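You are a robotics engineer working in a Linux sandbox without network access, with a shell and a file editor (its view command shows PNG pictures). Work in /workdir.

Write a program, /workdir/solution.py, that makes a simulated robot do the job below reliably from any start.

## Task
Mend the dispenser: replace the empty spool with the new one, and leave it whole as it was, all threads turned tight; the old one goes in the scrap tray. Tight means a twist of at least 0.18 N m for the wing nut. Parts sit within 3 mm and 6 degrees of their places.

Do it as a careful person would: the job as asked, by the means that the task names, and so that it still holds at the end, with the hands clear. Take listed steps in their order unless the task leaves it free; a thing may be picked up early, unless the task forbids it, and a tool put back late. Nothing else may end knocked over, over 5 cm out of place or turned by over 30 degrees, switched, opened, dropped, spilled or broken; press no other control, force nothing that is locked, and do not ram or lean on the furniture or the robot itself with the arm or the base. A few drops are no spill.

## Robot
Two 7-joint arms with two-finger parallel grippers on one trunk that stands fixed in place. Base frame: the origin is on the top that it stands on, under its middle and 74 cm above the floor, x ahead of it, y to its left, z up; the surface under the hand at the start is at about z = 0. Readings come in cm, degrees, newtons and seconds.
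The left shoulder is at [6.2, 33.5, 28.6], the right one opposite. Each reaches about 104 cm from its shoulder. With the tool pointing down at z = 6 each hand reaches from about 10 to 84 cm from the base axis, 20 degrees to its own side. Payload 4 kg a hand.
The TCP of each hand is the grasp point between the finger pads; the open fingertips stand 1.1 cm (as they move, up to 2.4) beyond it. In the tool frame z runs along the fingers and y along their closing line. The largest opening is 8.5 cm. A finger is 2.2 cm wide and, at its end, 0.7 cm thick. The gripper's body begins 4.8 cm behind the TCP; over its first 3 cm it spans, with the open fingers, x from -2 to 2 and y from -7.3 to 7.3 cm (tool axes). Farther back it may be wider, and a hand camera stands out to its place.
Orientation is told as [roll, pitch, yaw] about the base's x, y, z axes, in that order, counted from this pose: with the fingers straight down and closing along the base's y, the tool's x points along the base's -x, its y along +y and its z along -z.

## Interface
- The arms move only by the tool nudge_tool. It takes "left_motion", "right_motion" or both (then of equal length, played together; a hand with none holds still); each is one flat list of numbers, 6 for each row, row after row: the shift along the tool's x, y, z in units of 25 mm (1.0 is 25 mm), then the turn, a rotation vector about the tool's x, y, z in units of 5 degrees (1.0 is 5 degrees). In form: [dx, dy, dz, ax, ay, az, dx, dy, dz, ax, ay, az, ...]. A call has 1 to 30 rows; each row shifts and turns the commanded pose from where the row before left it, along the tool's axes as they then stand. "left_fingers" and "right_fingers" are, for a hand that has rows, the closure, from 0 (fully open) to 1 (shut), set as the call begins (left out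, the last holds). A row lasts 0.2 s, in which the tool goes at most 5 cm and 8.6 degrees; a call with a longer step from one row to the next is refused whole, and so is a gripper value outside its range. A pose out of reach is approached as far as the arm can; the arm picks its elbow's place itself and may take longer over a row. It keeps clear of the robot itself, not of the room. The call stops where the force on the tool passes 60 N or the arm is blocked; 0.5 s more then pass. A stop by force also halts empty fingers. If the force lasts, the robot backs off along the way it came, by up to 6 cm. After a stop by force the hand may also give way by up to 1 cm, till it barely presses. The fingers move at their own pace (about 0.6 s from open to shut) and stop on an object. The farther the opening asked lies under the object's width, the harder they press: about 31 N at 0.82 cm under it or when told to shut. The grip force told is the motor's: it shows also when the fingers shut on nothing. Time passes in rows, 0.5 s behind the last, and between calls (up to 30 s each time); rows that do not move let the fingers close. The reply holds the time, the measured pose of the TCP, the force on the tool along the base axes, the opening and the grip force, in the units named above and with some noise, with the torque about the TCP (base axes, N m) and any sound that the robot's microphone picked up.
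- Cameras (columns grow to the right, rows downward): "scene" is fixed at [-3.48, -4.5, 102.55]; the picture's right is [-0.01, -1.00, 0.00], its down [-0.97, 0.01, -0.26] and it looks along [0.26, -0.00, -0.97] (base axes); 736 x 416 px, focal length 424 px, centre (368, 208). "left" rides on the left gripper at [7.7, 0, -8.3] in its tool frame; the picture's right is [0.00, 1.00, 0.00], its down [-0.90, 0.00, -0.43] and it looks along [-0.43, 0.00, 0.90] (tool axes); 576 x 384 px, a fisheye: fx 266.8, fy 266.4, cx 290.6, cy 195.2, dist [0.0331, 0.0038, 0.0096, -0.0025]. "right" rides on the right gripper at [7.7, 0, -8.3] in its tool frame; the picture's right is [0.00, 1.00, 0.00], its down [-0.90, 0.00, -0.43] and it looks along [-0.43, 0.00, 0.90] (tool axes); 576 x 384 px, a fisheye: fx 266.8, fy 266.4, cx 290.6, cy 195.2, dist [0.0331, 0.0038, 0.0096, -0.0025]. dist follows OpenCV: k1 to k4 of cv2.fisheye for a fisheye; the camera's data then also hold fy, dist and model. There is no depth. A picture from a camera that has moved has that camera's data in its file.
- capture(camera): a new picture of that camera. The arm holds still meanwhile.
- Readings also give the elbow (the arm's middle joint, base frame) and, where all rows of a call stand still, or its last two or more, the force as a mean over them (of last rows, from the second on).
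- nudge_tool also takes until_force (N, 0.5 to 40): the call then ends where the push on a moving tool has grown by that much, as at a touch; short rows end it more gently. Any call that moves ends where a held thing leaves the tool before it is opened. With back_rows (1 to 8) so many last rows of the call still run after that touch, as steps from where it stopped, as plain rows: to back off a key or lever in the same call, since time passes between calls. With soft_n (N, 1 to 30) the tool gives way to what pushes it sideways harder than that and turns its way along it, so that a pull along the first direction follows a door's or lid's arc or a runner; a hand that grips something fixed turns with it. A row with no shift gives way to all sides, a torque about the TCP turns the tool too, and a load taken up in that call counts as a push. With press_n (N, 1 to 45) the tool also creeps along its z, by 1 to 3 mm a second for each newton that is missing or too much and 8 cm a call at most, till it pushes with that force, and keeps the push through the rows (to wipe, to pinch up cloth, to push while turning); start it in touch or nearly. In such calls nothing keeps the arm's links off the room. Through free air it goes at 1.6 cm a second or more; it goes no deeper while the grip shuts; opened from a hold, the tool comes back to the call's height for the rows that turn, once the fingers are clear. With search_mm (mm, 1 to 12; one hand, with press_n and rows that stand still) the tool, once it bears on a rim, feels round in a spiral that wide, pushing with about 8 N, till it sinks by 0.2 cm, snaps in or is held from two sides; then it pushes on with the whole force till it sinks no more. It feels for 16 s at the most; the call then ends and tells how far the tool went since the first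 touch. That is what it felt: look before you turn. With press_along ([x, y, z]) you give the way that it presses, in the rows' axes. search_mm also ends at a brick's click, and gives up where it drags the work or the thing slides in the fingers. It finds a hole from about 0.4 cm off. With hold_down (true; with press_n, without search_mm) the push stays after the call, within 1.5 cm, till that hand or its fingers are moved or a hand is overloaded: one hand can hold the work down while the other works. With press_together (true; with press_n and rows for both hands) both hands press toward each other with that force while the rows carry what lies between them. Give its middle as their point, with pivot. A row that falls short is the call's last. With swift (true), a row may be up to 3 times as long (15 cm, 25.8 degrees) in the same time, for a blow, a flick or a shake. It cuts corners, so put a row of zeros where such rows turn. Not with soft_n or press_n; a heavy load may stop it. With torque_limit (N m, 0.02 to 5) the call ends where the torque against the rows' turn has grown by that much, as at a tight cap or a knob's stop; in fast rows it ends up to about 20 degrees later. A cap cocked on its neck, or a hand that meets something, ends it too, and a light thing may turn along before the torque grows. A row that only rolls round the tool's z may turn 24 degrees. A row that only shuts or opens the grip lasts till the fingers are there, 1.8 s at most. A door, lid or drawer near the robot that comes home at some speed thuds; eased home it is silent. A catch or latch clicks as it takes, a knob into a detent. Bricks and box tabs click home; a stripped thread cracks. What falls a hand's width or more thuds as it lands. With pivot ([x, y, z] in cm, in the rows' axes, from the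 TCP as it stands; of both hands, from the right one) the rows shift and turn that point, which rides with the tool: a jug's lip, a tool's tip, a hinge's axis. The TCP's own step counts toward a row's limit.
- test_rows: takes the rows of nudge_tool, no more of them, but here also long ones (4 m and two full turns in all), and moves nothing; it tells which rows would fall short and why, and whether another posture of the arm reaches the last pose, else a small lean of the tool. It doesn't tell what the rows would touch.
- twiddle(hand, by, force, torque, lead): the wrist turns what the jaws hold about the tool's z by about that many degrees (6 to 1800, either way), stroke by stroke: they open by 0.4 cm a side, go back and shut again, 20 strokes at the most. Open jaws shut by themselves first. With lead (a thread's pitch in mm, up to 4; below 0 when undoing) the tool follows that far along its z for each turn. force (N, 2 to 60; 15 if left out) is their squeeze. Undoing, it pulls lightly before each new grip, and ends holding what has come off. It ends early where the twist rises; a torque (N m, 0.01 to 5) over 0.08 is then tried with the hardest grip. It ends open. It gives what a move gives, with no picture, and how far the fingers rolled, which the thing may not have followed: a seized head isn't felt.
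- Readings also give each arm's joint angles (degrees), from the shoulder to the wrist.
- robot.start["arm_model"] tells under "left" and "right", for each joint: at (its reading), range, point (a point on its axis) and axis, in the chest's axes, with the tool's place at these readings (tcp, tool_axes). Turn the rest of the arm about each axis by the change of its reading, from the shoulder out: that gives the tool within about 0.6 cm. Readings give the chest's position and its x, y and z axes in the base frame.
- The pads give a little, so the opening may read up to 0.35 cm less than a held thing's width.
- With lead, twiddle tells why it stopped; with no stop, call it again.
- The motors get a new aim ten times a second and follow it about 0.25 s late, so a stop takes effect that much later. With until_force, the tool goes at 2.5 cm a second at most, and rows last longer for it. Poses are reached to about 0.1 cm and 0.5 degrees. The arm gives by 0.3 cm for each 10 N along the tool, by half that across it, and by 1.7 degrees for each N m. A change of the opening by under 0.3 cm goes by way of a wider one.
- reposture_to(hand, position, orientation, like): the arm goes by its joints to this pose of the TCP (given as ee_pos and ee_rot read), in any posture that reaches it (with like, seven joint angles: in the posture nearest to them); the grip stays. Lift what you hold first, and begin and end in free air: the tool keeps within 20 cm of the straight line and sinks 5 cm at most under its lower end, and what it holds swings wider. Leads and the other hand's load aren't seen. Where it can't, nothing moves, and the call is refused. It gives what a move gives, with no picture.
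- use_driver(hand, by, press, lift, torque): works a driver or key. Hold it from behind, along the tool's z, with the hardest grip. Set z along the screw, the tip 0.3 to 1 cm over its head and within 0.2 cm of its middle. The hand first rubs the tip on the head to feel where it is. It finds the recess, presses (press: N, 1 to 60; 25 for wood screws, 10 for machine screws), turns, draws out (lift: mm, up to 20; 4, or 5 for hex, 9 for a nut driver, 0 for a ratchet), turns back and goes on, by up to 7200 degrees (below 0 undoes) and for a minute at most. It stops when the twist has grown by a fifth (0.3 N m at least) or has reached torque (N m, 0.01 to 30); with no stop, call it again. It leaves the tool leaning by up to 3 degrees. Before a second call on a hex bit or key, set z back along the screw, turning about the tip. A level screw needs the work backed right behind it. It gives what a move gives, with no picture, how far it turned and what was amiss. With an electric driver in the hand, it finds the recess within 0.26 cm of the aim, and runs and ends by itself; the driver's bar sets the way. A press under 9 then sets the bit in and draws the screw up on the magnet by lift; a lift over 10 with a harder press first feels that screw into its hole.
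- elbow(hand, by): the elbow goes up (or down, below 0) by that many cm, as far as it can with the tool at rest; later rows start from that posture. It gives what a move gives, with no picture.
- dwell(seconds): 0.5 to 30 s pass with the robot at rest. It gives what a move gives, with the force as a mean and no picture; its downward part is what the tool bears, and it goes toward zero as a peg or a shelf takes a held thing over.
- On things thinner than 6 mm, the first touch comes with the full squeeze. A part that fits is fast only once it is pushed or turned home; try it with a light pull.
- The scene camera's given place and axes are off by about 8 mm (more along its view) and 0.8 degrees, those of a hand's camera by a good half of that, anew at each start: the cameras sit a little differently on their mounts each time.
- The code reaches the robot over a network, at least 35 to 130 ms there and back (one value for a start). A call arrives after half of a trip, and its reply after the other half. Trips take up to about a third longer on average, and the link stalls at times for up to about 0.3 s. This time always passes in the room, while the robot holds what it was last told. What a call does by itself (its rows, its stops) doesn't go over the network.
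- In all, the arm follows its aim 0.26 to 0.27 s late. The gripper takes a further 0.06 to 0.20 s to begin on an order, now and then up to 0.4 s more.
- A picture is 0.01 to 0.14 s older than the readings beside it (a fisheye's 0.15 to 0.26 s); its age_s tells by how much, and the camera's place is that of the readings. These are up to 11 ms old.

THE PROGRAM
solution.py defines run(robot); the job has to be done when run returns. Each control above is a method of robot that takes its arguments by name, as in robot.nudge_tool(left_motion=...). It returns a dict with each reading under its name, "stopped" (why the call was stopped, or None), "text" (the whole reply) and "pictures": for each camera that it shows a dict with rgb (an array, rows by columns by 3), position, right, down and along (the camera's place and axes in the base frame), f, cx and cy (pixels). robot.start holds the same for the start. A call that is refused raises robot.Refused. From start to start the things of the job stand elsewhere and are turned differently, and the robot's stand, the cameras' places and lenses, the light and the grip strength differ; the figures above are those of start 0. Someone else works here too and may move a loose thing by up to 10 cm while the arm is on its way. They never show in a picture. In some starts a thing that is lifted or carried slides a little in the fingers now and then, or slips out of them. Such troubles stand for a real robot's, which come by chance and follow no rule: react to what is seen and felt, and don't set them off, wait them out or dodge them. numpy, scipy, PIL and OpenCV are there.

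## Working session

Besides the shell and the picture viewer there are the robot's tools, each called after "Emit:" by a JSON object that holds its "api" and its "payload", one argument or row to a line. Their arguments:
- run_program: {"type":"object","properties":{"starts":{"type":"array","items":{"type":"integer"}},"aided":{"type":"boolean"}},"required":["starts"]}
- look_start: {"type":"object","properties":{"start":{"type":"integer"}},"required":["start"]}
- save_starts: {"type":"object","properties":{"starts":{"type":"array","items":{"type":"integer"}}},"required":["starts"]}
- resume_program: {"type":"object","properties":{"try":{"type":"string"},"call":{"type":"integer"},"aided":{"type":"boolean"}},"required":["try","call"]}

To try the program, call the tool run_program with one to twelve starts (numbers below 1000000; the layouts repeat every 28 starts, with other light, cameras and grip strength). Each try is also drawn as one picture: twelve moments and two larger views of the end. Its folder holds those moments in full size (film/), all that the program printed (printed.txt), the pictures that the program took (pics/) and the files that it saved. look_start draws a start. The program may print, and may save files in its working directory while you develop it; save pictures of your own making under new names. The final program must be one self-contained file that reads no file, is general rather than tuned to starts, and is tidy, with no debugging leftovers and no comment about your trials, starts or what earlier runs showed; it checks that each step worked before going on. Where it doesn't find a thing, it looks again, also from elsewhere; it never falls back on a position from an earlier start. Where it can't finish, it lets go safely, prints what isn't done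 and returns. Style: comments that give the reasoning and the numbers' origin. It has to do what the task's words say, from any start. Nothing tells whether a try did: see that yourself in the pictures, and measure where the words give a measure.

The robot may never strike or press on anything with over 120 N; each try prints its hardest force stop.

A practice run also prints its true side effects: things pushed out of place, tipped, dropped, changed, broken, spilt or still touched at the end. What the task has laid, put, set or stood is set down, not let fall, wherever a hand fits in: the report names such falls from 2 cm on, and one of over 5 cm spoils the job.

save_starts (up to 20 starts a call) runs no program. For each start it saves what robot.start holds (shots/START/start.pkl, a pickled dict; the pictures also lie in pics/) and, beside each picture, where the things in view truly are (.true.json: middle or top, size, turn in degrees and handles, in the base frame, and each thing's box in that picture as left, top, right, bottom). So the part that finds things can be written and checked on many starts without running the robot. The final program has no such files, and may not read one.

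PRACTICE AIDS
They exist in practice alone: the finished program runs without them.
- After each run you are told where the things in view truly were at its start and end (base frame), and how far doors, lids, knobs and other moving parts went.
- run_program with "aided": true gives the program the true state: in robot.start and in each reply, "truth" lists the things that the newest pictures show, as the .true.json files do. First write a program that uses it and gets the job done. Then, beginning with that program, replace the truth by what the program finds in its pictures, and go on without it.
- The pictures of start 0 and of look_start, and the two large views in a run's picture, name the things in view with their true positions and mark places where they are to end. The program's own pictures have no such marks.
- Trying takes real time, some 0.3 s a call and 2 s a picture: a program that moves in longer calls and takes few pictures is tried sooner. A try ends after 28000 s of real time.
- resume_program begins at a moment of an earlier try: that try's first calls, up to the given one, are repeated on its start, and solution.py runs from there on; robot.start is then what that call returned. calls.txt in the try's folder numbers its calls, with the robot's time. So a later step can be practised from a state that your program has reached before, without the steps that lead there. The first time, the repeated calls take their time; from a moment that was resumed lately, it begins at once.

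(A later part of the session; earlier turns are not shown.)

Emit:
{"api": "run_program", "payload": {
  "starts": [632,633,634,635,637,638,639,640,641,642,643,644]
}}

```text
start 632: the program ran to its end; ended at 647 s after 323 calls; force stops 0; side effects: none; picture: runs/040_start632/film.png
truly, at the start (base frame, cm): dispenser foot middle [23.7, -48.8, 4.9], turned -158.0 degrees; spool middle [37.8, -66.4, 2.9], turned -75.0 degrees; brake disc middle [23.7, -48.8, 8.5], turned -158.0 degrees; wing nut middle [23.7, -48.8, 10.2], turned -158.0 degrees; empty spool middle [23.7, -48.8, 5.0], turned -158.0 degrees; scrap tray top [33.5, -28.0, 0.4], turned -90.0 degrees; leaflet middle [55.0, -54.3, 13.3], turned -82.0 degrees; case lid middle [46.5, 13.0, 2.5], turned -88.0 degrees; stock carton middle [65.5, 15.0, 5.0], turned -93.0 degrees; two-hole stopper middle [39.5, -3.5, 0.7], turned -55.0 degrees; strap buckle middle [33.0, -10.5, 0.7], turned -30.0 degrees; ball stopper middle [26.5, -4.0, 1.1], turned -90.0 degrees; sample case middle [30.5, 13.0, 1.1], turned -90.0 degrees; scrap tray middle [33.5, -28.0, 1.3], turned -90.0 degrees
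truly, at the end (base frame, cm): dispenser foot middle [23.7, -48.9, 4.9], turned -159.0 degrees; spool middle [23.7, -48.9, 5.0], turned 178.0 degrees; brake disc middle [23.6, -48.9, 8.5], turned -115.0 degrees; wing nut middle [23.7, -48.9, 10.2], turned -115.0 degrees; empty spool middle [33.7, -28.3, 3.3], turned -106.0 degrees; scrap tray top [33.5, -28.0, 0.4], turned -90.0 degrees; sample case middle [30.5, 13.0, 1.1], turned -90.0 degrees; scrap tray middle [33.5, -28.0, 1.3], turned -90.0 degrees; leaflet middle [55.0, -54.3, 13.3], turned -82.0 degrees; case lid middle [46.5, 13.0, 2.5], turned -88.0 degrees; ball stopper middle [26.5, -4.0, 1.1], turned -90.0 degrees; two-hole stopper middle [39.5, -3.5, 0.7], turned -55.0 degrees; strap buckle middle [33.0, -10.5, 0.7], turned -30.0 degrees; wheel stopper middle [26.5, 29.5, 0.7], turned 60.0 degrees
Trying again with the new spool: stopped in row 15 (right hand): the held thing left the tool; the commanded pose is now the measured one.
The wing nut holds at least 0.41 N m.
The dispenser is mended.

start 633: the program ran to its end; ended at 530 s after 258 calls; force stops 0; side effects: none; picture: runs/040_start633/film.png
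truly, at the start (base frame, cm): dispenser foot middle [23.6, -5.1, 4.9], turned -78.0 degrees; spool middle [26.3, -20.6, 2.9], turned 9.0 degrees; brake disc middle [23.6, -5.1, 8.5], turned -78.0 degrees; wing nut middle [23.6, -5.1, 10.2], turned -78.0 degrees; empty spool middle [23.6, -5.1, 5.0], turned -78.0 degrees; scrap tray top [33.5, 12.0, 0.4], turned -90.0 degrees; leaflet middle [60.7, 2.0, 13.3], turned -92.0 degrees; scrap tray middle [33.5, 12.0, 1.3], turned -90.0 degrees; strap buckle middle [33.0, 29.5, 0.7], turned -30.0 degrees
truly, at the end (base frame, cm): dispenser foot middle [23.6, -5.1, 4.9], turned -78.0 degrees; spool middle [23.6, -5.1, 5.0], turned 31.0 degrees; brake disc middle [23.6, -5.1, 8.5], turned -88.0 degrees; wing nut middle [23.6, -5.1, 10.2], turned -10.0 degrees; empty spool middle [33.9, 12.2, 3.3], turned -78.0 degrees; scrap tray top [33.5, 12.0, 0.4], turned -90.0 degrees; scrap tray middle [33.5, 12.0, 1.3], turned -90.0 degrees; case lid middle [46.5, 53.0, 2.5], turned -88.0 degrees; sample case middle [30.5, 53.0, 1.1], turned -90.0 degrees; two-hole stopper middle [39.5, 36.5, 0.7], turned -55.0 degrees; ball stopper middle [26.5, 36.0, 1.1], turned -90.0 degrees; strap buckle middle [33.0, 29.5, 0.7], turned -30.0 degrees; leaflet middle [60.7, 2.0, 13.3], turned -92.0 degrees; wheel stopper middle [26.5, 69.5, 0.7], turned 60.0 degrees; stock carton middle [65.5, 55.0, 5.0], turned -93.0 degrees
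The wing nut holds at least 0.28 N m.
The dispenser is mended.

start 634: the program ran to its end; ended at 539 s after 257 calls; force stops 0; side effects: none; picture: runs/040_start634/film.png
truly, at the start (base frame, cm): dispenser foot middle [24.7, -46.6, 4.9], turned -127.0 degrees; spool middle [25.1, -65.1, 2.9], turned 7.0 degrees; brake disc middle [24.7, -46.6, 8.5], turned -127.0 degrees; wing nut middle [24.7, -46.6, 10.2], turned -127.0 degrees; empty spool middle [24.7, -46.6, 5.0], turned -127.0 degrees; scrap tray top [28.5, -23.0, 0.4], turned -90.0 degrees; leaflet middle [53.9, -54.1, 13.3], turned -94.0 degrees; two-hole stopper middle [34.5, 1.5, 0.7], turned -55.0 degrees; strap buckle middle [28.0, -5.5, 0.7], turned -30.0 degrees; scrap tray middle [28.5, -23.0, 1.3], turned -90.0 degrees; case lid middle [41.5, 18.0, 2.5], turned -88.0 degrees; ball stopper middle [21.5, 1.0, 1.1], turned -90.0 degrees; stock carton middle [60.5, 20.0, 5.0], turned -93.0 degrees
truly, at the end (base frame, cm): dispenser foot middle [24.7, -46.5, 4.9], turned -126.0 degrees; spool middle [24.7, -46.5, 5.0], turned 31.0 degrees; brake disc middle [24.7, -46.5, 8.5], turned -128.0 degrees; wing nut middle [24.7, -46.5, 10.2], turned -103.0 degrees; empty spool middle [28.8, -22.9, 3.3], turned -66.0 degrees; scrap tray top [28.5, -23.0, 0.4], turned -90.0 degrees; case lid middle [41.5, 18.0, 2.5], turned -88.0 degrees; leaflet middle [53.9, -54.1, 13.3], turned -94.0 degrees; scrap tray middle [28.5, -23.0, 1.3], turned -90.0 degrees; sample case middle [25.5, 18.0, 1.1], turned -90.0 degrees; two-hole stopper middle [34.5, 1.5, 0.7], turned -55.0 degrees; stock carton middle [60.5, 20.0, 5.0], turned -93.0 degrees; ball stopper middle [21.5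, 1.0, 1.1], turned -90.0 degrees; strap buckle middle [28.0, -5.5, 0.7], turned -30.0 degrees; wheel stopper middle [21.5, 34.5, 0.7], turned 60.0 degrees
The wing nut holds at least 0.32 N m.
The dispenser is mended.

start 635: the program ran to its end; ended at 666 s after 308 calls; force stops 0; side effects: none; picture: runs/040_start635/film.png
truly, at the start (base frame, cm): dispenser foot middle [23.7, -5.2, 4.9], turned -67.0 degrees; spool middle [34.8, -20.0, 2.9], turned 156.0 degrees; brake disc middle [23.7, -5.2, 8.5], turned -67.0 degrees; wing nut middle [23.7, -5.2, 10.2], turned -67.0 degrees; empty spool middle [23.7, -5.2, 5.0], turned -67.0 degrees; scrap tray top [33.5, 12.0, 0.4], turned -90.0 degrees; leaflet middle [52.9, -21.7, 13.3], turned -96.0 degrees; scrap tray middle [33.5, 12.0, 1.3], turned -90.0 degrees
truly, at the end (base frame, cm): dispenser foot middle [23.7, -5.2, 4.9], turned -67.0 degrees; spool middle [23.8, -5.2, 5.0], turned -171.0 degrees; brake disc middle [23.7, -5.2, 8.5], turned -67.0 degrees; wing nut middle [23.7, -5.2, 10.2], turned -10.0 degrees; empty spool middle [33.8, 12.4, 3.3], turned -65.0 degrees; scrap tray top [33.5, 12.0, 0.4], turned -90.0 degrees; scrap tray middle [33.5, 12.0, 1.3], turned -90.0 degrees; sample case middle [30.5, 53.0, 1.1], turned -90.0 degrees; case lid middle [46.5, 53.0, 2.5], turned -88.0 degrees; wheel stopper middle [26.5, 69.5, 0.7], turned 60.0 degrees; leaflet middle [52.9, -21.7, 13.3], turned -96.0 degrees; ball stopper middle [26.5, 36.0, 1.1], turned -90.0 degrees; two-hole stopper middle [39.5, 36.5, 0.7], turned -55.0 degrees
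Trying again with the wing nut: stopped in row 15 (right hand): the held thing left the tool; the commanded pose is now the measured one.
Trying again with the wing nut: the wing nut slipped out.
The wing nut holds at least 0.36 N m.
The dispenser is mended.

start 637: the program ran to its end; ended at 558 s after 261 calls; force stops 0; side effects: none; picture: runs/040_start637/film.png
truly, at the start (base frame, cm): dispenser foot middle [26.0, -43.7, 4.9], turned -91.0 degrees; spool middle [24.9, -63.0, 2.9], turned 27.0 degrees; brake disc middle [26.0, -43.7, 8.5], turned -91.0 degrees; wing nut middle [26.0, -43.7, 10.2], turned -91.0 degrees; empty spool middle [26.0, -43.7, 5.0], turned -91.0 degrees; scrap tray top [28.5, -23.0, 0.4], turned -90.0 degrees; leaflet middle [56.3, -31.5, 13.3], turned -93.0 degrees; two-hole stopper middle [34.5, 1.5, 0.7], turned -55.0 degrees; strap buckle middle [28.0, -5.5, 0.7], turned -30.0 degrees; case lid middle [41.5, 18.0, 2.5], turned -88.0 degrees; scrap tray middle [28.5, -23.0, 1.3], turned -90.0 degrees
truly, at the end (base frame, cm): dispenser foot middle [26.0, -43.6, 4.9], turned -91.0 degrees; spool middle [26.1, -43.6, 5.0], turned 57.0 degrees; brake disc middle [26.0, -43.6, 8.5], turned -103.0 degrees; wing nut middle [26.0, -43.6, 10.2], turned -93.0 degrees; empty spool middle [28.7, -22.7, 3.3], turned -40.0 degrees; scrap tray top [28.5, -23.0, 0.4], turned -90.0 degrees; case lid middle [41.5, 18.0, 2.5], turned -88.0 degrees; scrap tray middle [28.5, -23.0, 1.3], turned -90.0 degrees; sample case middle [25.5, 18.0, 1.1], turned -90.0 degrees; leaflet middle [56.3, -31.5, 13.3], turned -93.0 degrees; two-hole stopper middle [34.5, 1.5, 0.7], turned -55.0 degrees; stock carton middle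 [60.5, 20.0, 5.0], turned -93.0 degrees; ball stopper middle [21.5, 1.0, 1.1], turned -90.0 degrees; strap buckle middle [28.0, -5.5, 0.7], turned -30.0 degrees; wheel stopper middle [21.5, 34.5, 0.7], turned 60.0 degrees
The wing nut holds at least 0.35 N m.
The dispenser is mended.

start 638: the program ran to its end; ended at 613 s after 293 calls; force stops 0; side effects: none; picture: runs/040_start638/film.png
truly, at the start (base frame, cm): dispenser foot middle [37.6, -16.3, 4.9], turned -112.0 degrees; spool middle [21.6, -16.7, 2.9], turned -102.0 degrees; brake disc middle [37.6, -16.3, 8.5], turned -112.0 degrees; wing nut middle [37.6, -16.3, 10.2], turned -112.0 degrees; empty spool middle [37.6, -16.3, 5.0], turned -112.0 degrees; scrap tray top [33.5, 12.0, 0.4], turned -90.0 degrees; leaflet middle [59.7, -13.5, 13.3], turned -93.0 degrees; scrap tray middle [33.5, 12.0, 1.3], turned -90.0 degrees; strap buckle middle [33.0, 29.5, 0.7], turned -30.0 degrees
truly, at the end (base frame, cm): dispenser foot middle [37.7, -16.4, 4.9], turned -113.0 degrees; spool middle [37.6, -16.4, 5.0], turned -136.0 degrees; brake disc middle [37.6, -16.3, 8.5], turned -116.0 degrees; wing nut middle [37.7, -16.4, 10.2], turned -40.0 degrees; empty spool middle [33.7, 12.2, 3.3], turned -72.0 degrees; scrap tray top [33.5, 12.0, 0.4], turned -90.0 degrees; leaflet middle [59.7, -13.5, 13.3], turned -93.0 degrees; case lid middle [46.5, 53.0, 2.5], turned -88.0 degrees; sample case middle [30.5, 53.0, 1.1], turned -90.0 degrees; two-hole stopper middle [39.5, 36.5, 0.7], turned -55.0 degrees; ball stopper middle [26.5, 36.0, 1.1], turned -90.0 degrees; scrap tray middle [33.5, 12.0, 1.3], turned -90.0 degrees; strap buckle middle [33.0, 29.5, 0.7], turned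 -30.0 degrees; wheel stopper middle [26.5, 69.5, 0.7], turned 60.0 degrees; stock carton middle [65.5, 55.0, 5.0], turned -93.0 degrees
The wing nut holds at least 0.31 N m.
The dispenser is mended.

start 639: the program ran to its end; ended at 557 s after 267 calls; force stops 0; side effects: none; picture: runs/040_start639/film.png
truly, at the start (base frame, cm): dispenser foot middle [26.2, -3.1, 4.9], turned -141.0 degrees; spool middle [32.4, -18.4, 2.9], turned -73.0 degrees; brake disc middle [26.2, -3.1, 8.5], turned -141.0 degrees; wing nut middle [26.2, -3.1, 10.2], turned -141.0 degrees; empty spool middle [26.2, -3.1, 5.0], turned -141.0 degrees; scrap tray top [33.5, 22.0, 0.4], turned -90.0 degrees; leaflet middle [61.4, 3.5, 13.3], turned -92.0 degrees; scrap tray middle [33.5, 22.0, 1.3], turned -90.0 degrees; strap buckle middle [33.0, 39.5, 0.7], turned -30.0 degrees
truly, at the end (base frame, cm): dispenser foot middle [26.3, -3.1, 4.9], turned -142.0 degrees; spool middle [26.3, -3.2, 5.0], turned -31.0 degrees; brake disc middle [26.2, -3.1, 8.5], turned -141.0 degrees; wing nut middle [26.3, -3.1, 10.2], turned -8.0 degrees; empty spool middle [33.7, 22.1, 3.3], turned -153.0 degrees; scrap tray top [33.5, 22.0, 0.4], turned -90.0 degrees; sample case middle [30.5, 63.0, 1.1], turned -90.0 degrees; scrap tray middle [33.5, 22.0, 1.3], turned -90.0 degrees; ball stopper middle [26.5, 46.0, 1.1], turned -90.0 degrees; case lid middle [46.5, 63.0, 2.5], turned -88.0 degrees; two-hole stopper middle [39.5, 46.5, 0.7], turned -55.0 degrees; leaflet middle [61.4, 3.5, 13.3], turned -92.0 degrees; wheel stopper middle [26.5, 79.5, 0.7], turned 60.0 degrees; strap buckle middle [33.0, 39.5, 0.7], turned -30.0 degrees
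The wing nut holds at least 0.31 N m.
The dispenser is mended.

start 640: the program ran to its end; ended at 538 s after 261 calls; force stops 0; side effects: none; picture: runs/040_start640/film.png
truly, at the start (base frame, cm): dispenser foot middle [17.2, -55.8, 4.9], turned -84.0 degrees; spool middle [31.9, -75.1, 2.9], turned 28.0 degrees; brake disc middle [17.2, -55.8, 8.5], turned -84.0 degrees; wing nut middle [17.2, -55.8, 10.2], turned -84.0 degrees; empty spool middle [17.2, -55.8, 5.0], turned -84.0 degrees; scrap tray top [23.5, -33.0, 0.4], turned -90.0 degrees; stock carton middle [55.5, 10.0, 5.0], turned -93.0 degrees; two-hole stopper middle [29.5, -8.5, 0.7], turned -55.0 degrees; case lid middle [36.5, 8.0, 2.5], turned -88.0 degrees; strap buckle middle [23.0, -15.5, 0.7], turned -30.0 degrees; ball stopper middle [16.5, -9.0, 1.1], turned -90.0 degrees; sample case middle [20.5, 8.0, 1.1], turned -90.0 degrees; leaflet middle [48.1, -44.9, 13.3], turned -100.0 degrees; scrap tray middle [23.5, -33.0, 1.3], turned -90.0 degrees
truly, at the end (base frame, cm): dispenser foot middle [17.2, -55.8, 4.9], turned -84.0 degrees; spool middle [17.2, -55.8, 5.0], turned 42.0 degrees; brake disc middle [17.1, -55.8, 8.5], turned -84.0 degrees; wing nut middle [17.2, -55.8, 10.2], turned 46.0 degrees; empty spool middle [23.6, -32.7, 3.3], turned -39.0 degrees; scrap tray top [23.5, -33.0, 0.4], turned -90.0 degrees; case lid middle [36.5, 8.0, 2.5], turned -88.0 degrees; scrap tray middle [23.5, -33.0, 1.3], turned -90.0 degrees; sample case middle [20.5, 8.0, 1.1], turned -90.0 degrees; leaflet middle [48.1, -44.9, 13.3], turned -100.0 degrees; two-hole stopper middle [29.5, -8.5, 0.7], turned -55.0 degrees; ball stopper middle [16.5, -9.0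, 1.1], turned -90.0 degrees; strap buckle middle [23.0, -15.5, 0.7], turned -30.0 degrees; wheel stopper middle [16.5, 24.5, 0.7], turned 60.0 degrees; stock carton middle [55.5, 10.0, 5.0], turned -93.0 degrees
The wing nut holds at least 0.35 N m.
The dispenser is mended.

start 641: the program ran to its end; ended at 556 s after 261 calls; force stops 0; side effects: none; picture: runs/040_start641/film.png
truly, at the start (base frame, cm): dispenser foot middle [39.0, -12.2, 4.9], turned -63.0 degrees; spool middle [23.2, -2.5, 2.9], turned -58.0 degrees; brake disc middle [39.0, -12.2, 8.5], turned -63.0 degrees; wing nut middle [39.0, -12.2, 10.2], turned -63.0 degrees; empty spool middle [39.0, -12.2, 5.0], turned -63.0 degrees; scrap tray top [33.5, 12.0, 0.4], turned -90.0 degrees; leaflet middle [60.9, -7.0, 13.3], turned -88.0 degrees; scrap tray middle [33.5, 12.0, 1.3], turned -90.0 degrees
truly, at the end (base frame, cm): dispenser foot middle [39.0, -12.2, 4.9], turned -63.0 degrees; spool middle [39.1, -12.3, 5.0], turned -46.0 degrees; brake disc middle [39.0, -12.2, 8.5], turned -64.0 degrees; wing nut middle [39.0, -12.2, 10.2], turned -35.0 degrees; empty spool middle [33.6, 12.3, 3.3], turned -37.0 degrees; scrap tray top [33.5, 12.0, 0.4], turned -90.0 degrees; leaflet middle [60.9, -7.0, 13.3], turned -88.0 degrees; case lid middle [46.5, 53.0, 2.5], turned -88.0 degrees; sample case middle [30.5, 53.0, 1.1], turned -90.0 degrees; scrap tray middle [33.5, 12.0, 1.3], turned -90.0 degrees; two-hole stopper middle [39.5, 36.5, 0.7], turned -55.0 degrees; ball stopper middle [26.5, 36.0, 1.1], turned -90.0 degrees; strap buckle middle [33.0, 29.5, 0.7], turned -30.0 degrees; wheel stopper middle [26.5, 69.5, 0.7], turned 60.0 degrees; stock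 carton middle [65.5, 55.0, 5.0], turned -93.0 degrees
The wing nut holds at least 0.32 N m.
The dispenser is mended.

start 642: the program ran to its end; ended at 540 s after 262 calls; force stops 0; side effects: none; picture: runs/040_start642/film.png
truly, at the start (base frame, cm): dispenser foot middle [28.9, -56.7, 4.9], turned -55.0 degrees; spool middle [11.5, -74.0, 2.9], turned 124.0 degrees; brake disc middle [28.9, -56.7, 8.5], turned -55.0 degrees; wing nut middle [28.9, -56.7, 10.2], turned -55.0 degrees; empty spool middle [28.9, -56.7, 5.0], turned -55.0 degrees; scrap tray top [28.5, -38.0, 0.4], turned -90.0 degrees; leaflet middle [50.8, -50.4, 13.3], turned -88.0 degrees; stock carton middle [60.5, 5.0, 5.0], turned -93.0 degrees; case lid middle [41.5, 3.0, 2.5], turned -88.0 degrees; two-hole stopper middle [34.5, -13.5, 0.7], turned -55.0 degrees; strap buckle middle [28.0, -20.5, 0.7], turned -30.0 degrees; scrap tray middle [28.5, -38.0, 1.3], turned -90.0 degrees; sample case middle [25.5, 3.0, 1.1], turned -90.0 degrees; ball stopper middle [21.5, -14.0, 1.1], turned -90.0 degrees
truly, at the end (base frame, cm): dispenser foot middle [28.9, -56.7, 4.9], turned -55.0 degrees; spool middle [28.9, -56.7, 5.0], turned -169.0 degrees; brake disc middle [28.9, -56.7, 8.5], turned -53.0 degrees; wing nut middle [28.9, -56.7, 10.2], turned 70.0 degrees; empty spool middle [28.8, -37.6, 3.3], turned -50.0 degrees; scrap tray top [28.5, -38.0, 0.4], turned -90.0 degrees; leaflet middle [50.8, -50.4, 13.3], turned -88.0 degrees; scrap tray middle [28.5, -38.0, 1.3], turned -90.0 degrees; sample case middle [25.5, 3.0, 1.1], turned -90.0 degrees; case lid middle [41.5, 3.0, 2.5], turned -88.0 degrees; wheel stopper middle [21.5, 19.5, 0.7],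 turned 60.0 degrees; ball stopper middle [21.5, -14.0, 1.1], turned -90.0 degrees; two-hole stopper middle [34.5, -13.5, 0.7], turned -55.0 degrees
The wing nut holds at least 0.33 N m.
The dispenser is mended.

start 643: the program ran to its end; ended at 528 s after 249 calls; force stops 0; side effects: none; picture: runs/040_start643/film.png
truly, at the start (base frame, cm): dispenser foot middle [31.7, -48.3, 4.9], turned -109.0 degrees; spool middle [34.2, -66.3, 2.9], turned -139.0 degrees; brake disc middle [31.7, -48.3, 8.5], turned -109.0 degrees; wing nut middle [31.7, -48.3, 10.2], turned -109.0 degrees; empty spool middle [31.7, -48.3, 5.0], turned -109.0 degrees; scrap tray top [28.5, -23.0, 0.4], turned -90.0 degrees; leaflet middle [55.8, -49.3, 13.3], turned -92.0 degrees; stock carton middle [60.5, 20.0, 5.0], turned -93.0 degrees; two-hole stopper middle [34.5, 1.5, 0.7], turned -55.0 degrees; case lid middle [41.5, 18.0, 2.5], turned -88.0 degrees; strap buckle middle [28.0, -5.5, 0.7], turned -30.0 degrees; scrap tray middle [28.5, -23.0, 1.3], turned -90.0 degrees
truly, at the end (base frame, cm): dispenser foot middle [31.6, -48.3, 4.9], turned -108.0 degrees; spool middle [31.6, -48.3, 5.0], turned -120.0 degrees; brake disc middle [31.6, -48.3, 8.5], turned -106.0 degrees; wing nut middle [31.6, -48.3, 10.2], turned -95.0 degrees; empty spool middle [28.7, -23.5, 3.3], turned -46.0 degrees; scrap tray top [28.5, -23.0, 0.4], turned -90.0 degrees; leaflet middle [55.8, -49.3, 13.3], turned -92.0 degrees; case lid middle [41.5, 18.0, 2.5], turned -88.0 degrees; sample case middle [25.5, 18.0, 1.1], turned -90.0 degrees; scrap tray middle [28.5, -23.0, 1.3], turned -90.0 degrees; two-hole stopper middle [34.5, 1.5, 0.7], turned -55.0 degrees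; stock carton middle [60.5, 20.0, 5.0], turned -93.0 degrees; ball stopper middle [21.5, 1.0, 1.1], turned -90.0 degrees; strap buckle middle [28.0, -5.5, 0.7], turned -30.0 degrees; wheel stopper middle [21.5, 34.5, 0.7], turned 60.0 degrees
The wing nut holds at least 0.31 N m.
The dispenser is mended.

start 644: the program ran to its end; ended at 540 s after 256 calls; force stops 0; side effects: none; picture: runs/040_start644/film.png
truly, at the start (base frame, cm): dispenser foot middle [26.6, -6.3, 4.9], turned -65.0 degrees; spool middle [12.0, -19.1, 2.9], turned -33.0 degrees; brake disc middle [26.6, -6.3, 8.5], turned -65.0 degrees; wing nut middle [26.6, -6.3, 10.2], turned -65.0 degrees; empty spool middle [26.6, -6.3, 5.0], turned -65.0 degrees; scrap tray top [28.5, 17.0, 0.4], turned -90.0 degrees; leaflet middle [51.1, -11.2, 13.3], turned -79.0 degrees; scrap tray middle [28.5, 17.0, 1.3], turned -90.0 degrees; strap buckle middle [28.0, 34.5, 0.7], turned -30.0 degrees
truly, at the end (base frame, cm): dispenser foot middle [26.5, -6.3, 4.9], turned -65.0 degrees; spool middle [26.5, -6.2, 5.0], turned -48.0 degrees; brake disc middle [26.6, -6.3, 8.5], turned -65.0 degrees; wing nut middle [26.5, -6.3, 10.2], turned -14.0 degrees; empty spool middle [28.8, 17.2, 3.3], turned -52.0 degrees; scrap tray top [28.5, 17.0, 0.4], turned -90.0 degrees; leaflet middle [51.1, -11.2, 13.3], turned -79.0 degrees; case lid middle [41.5, 58.0, 2.5], turned -88.0 degrees; scrap tray middle [28.5, 17.0, 1.3], turned -90.0 degrees; sample case middle [25.5, 58.0, 1.1], turned -90.0 degrees; two-hole stopper middle [34.5, 41.5, 0.7], turned -55.0 degrees; ball stopper middle [21.5, 41.0, 1.1], turned -90.0 degrees; strap buckle middle [28.0, 34.5, 0.7],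 turned -30.0 degrees; stock carton middle [60.5, 60.0, 5.0], turned -93.0 degrees; wheel stopper middle [21.5, 74.5, 0.7], turned 60.0 degrees
The wing nut holds at least 0.28 N m.
The dispenser is mended.
```

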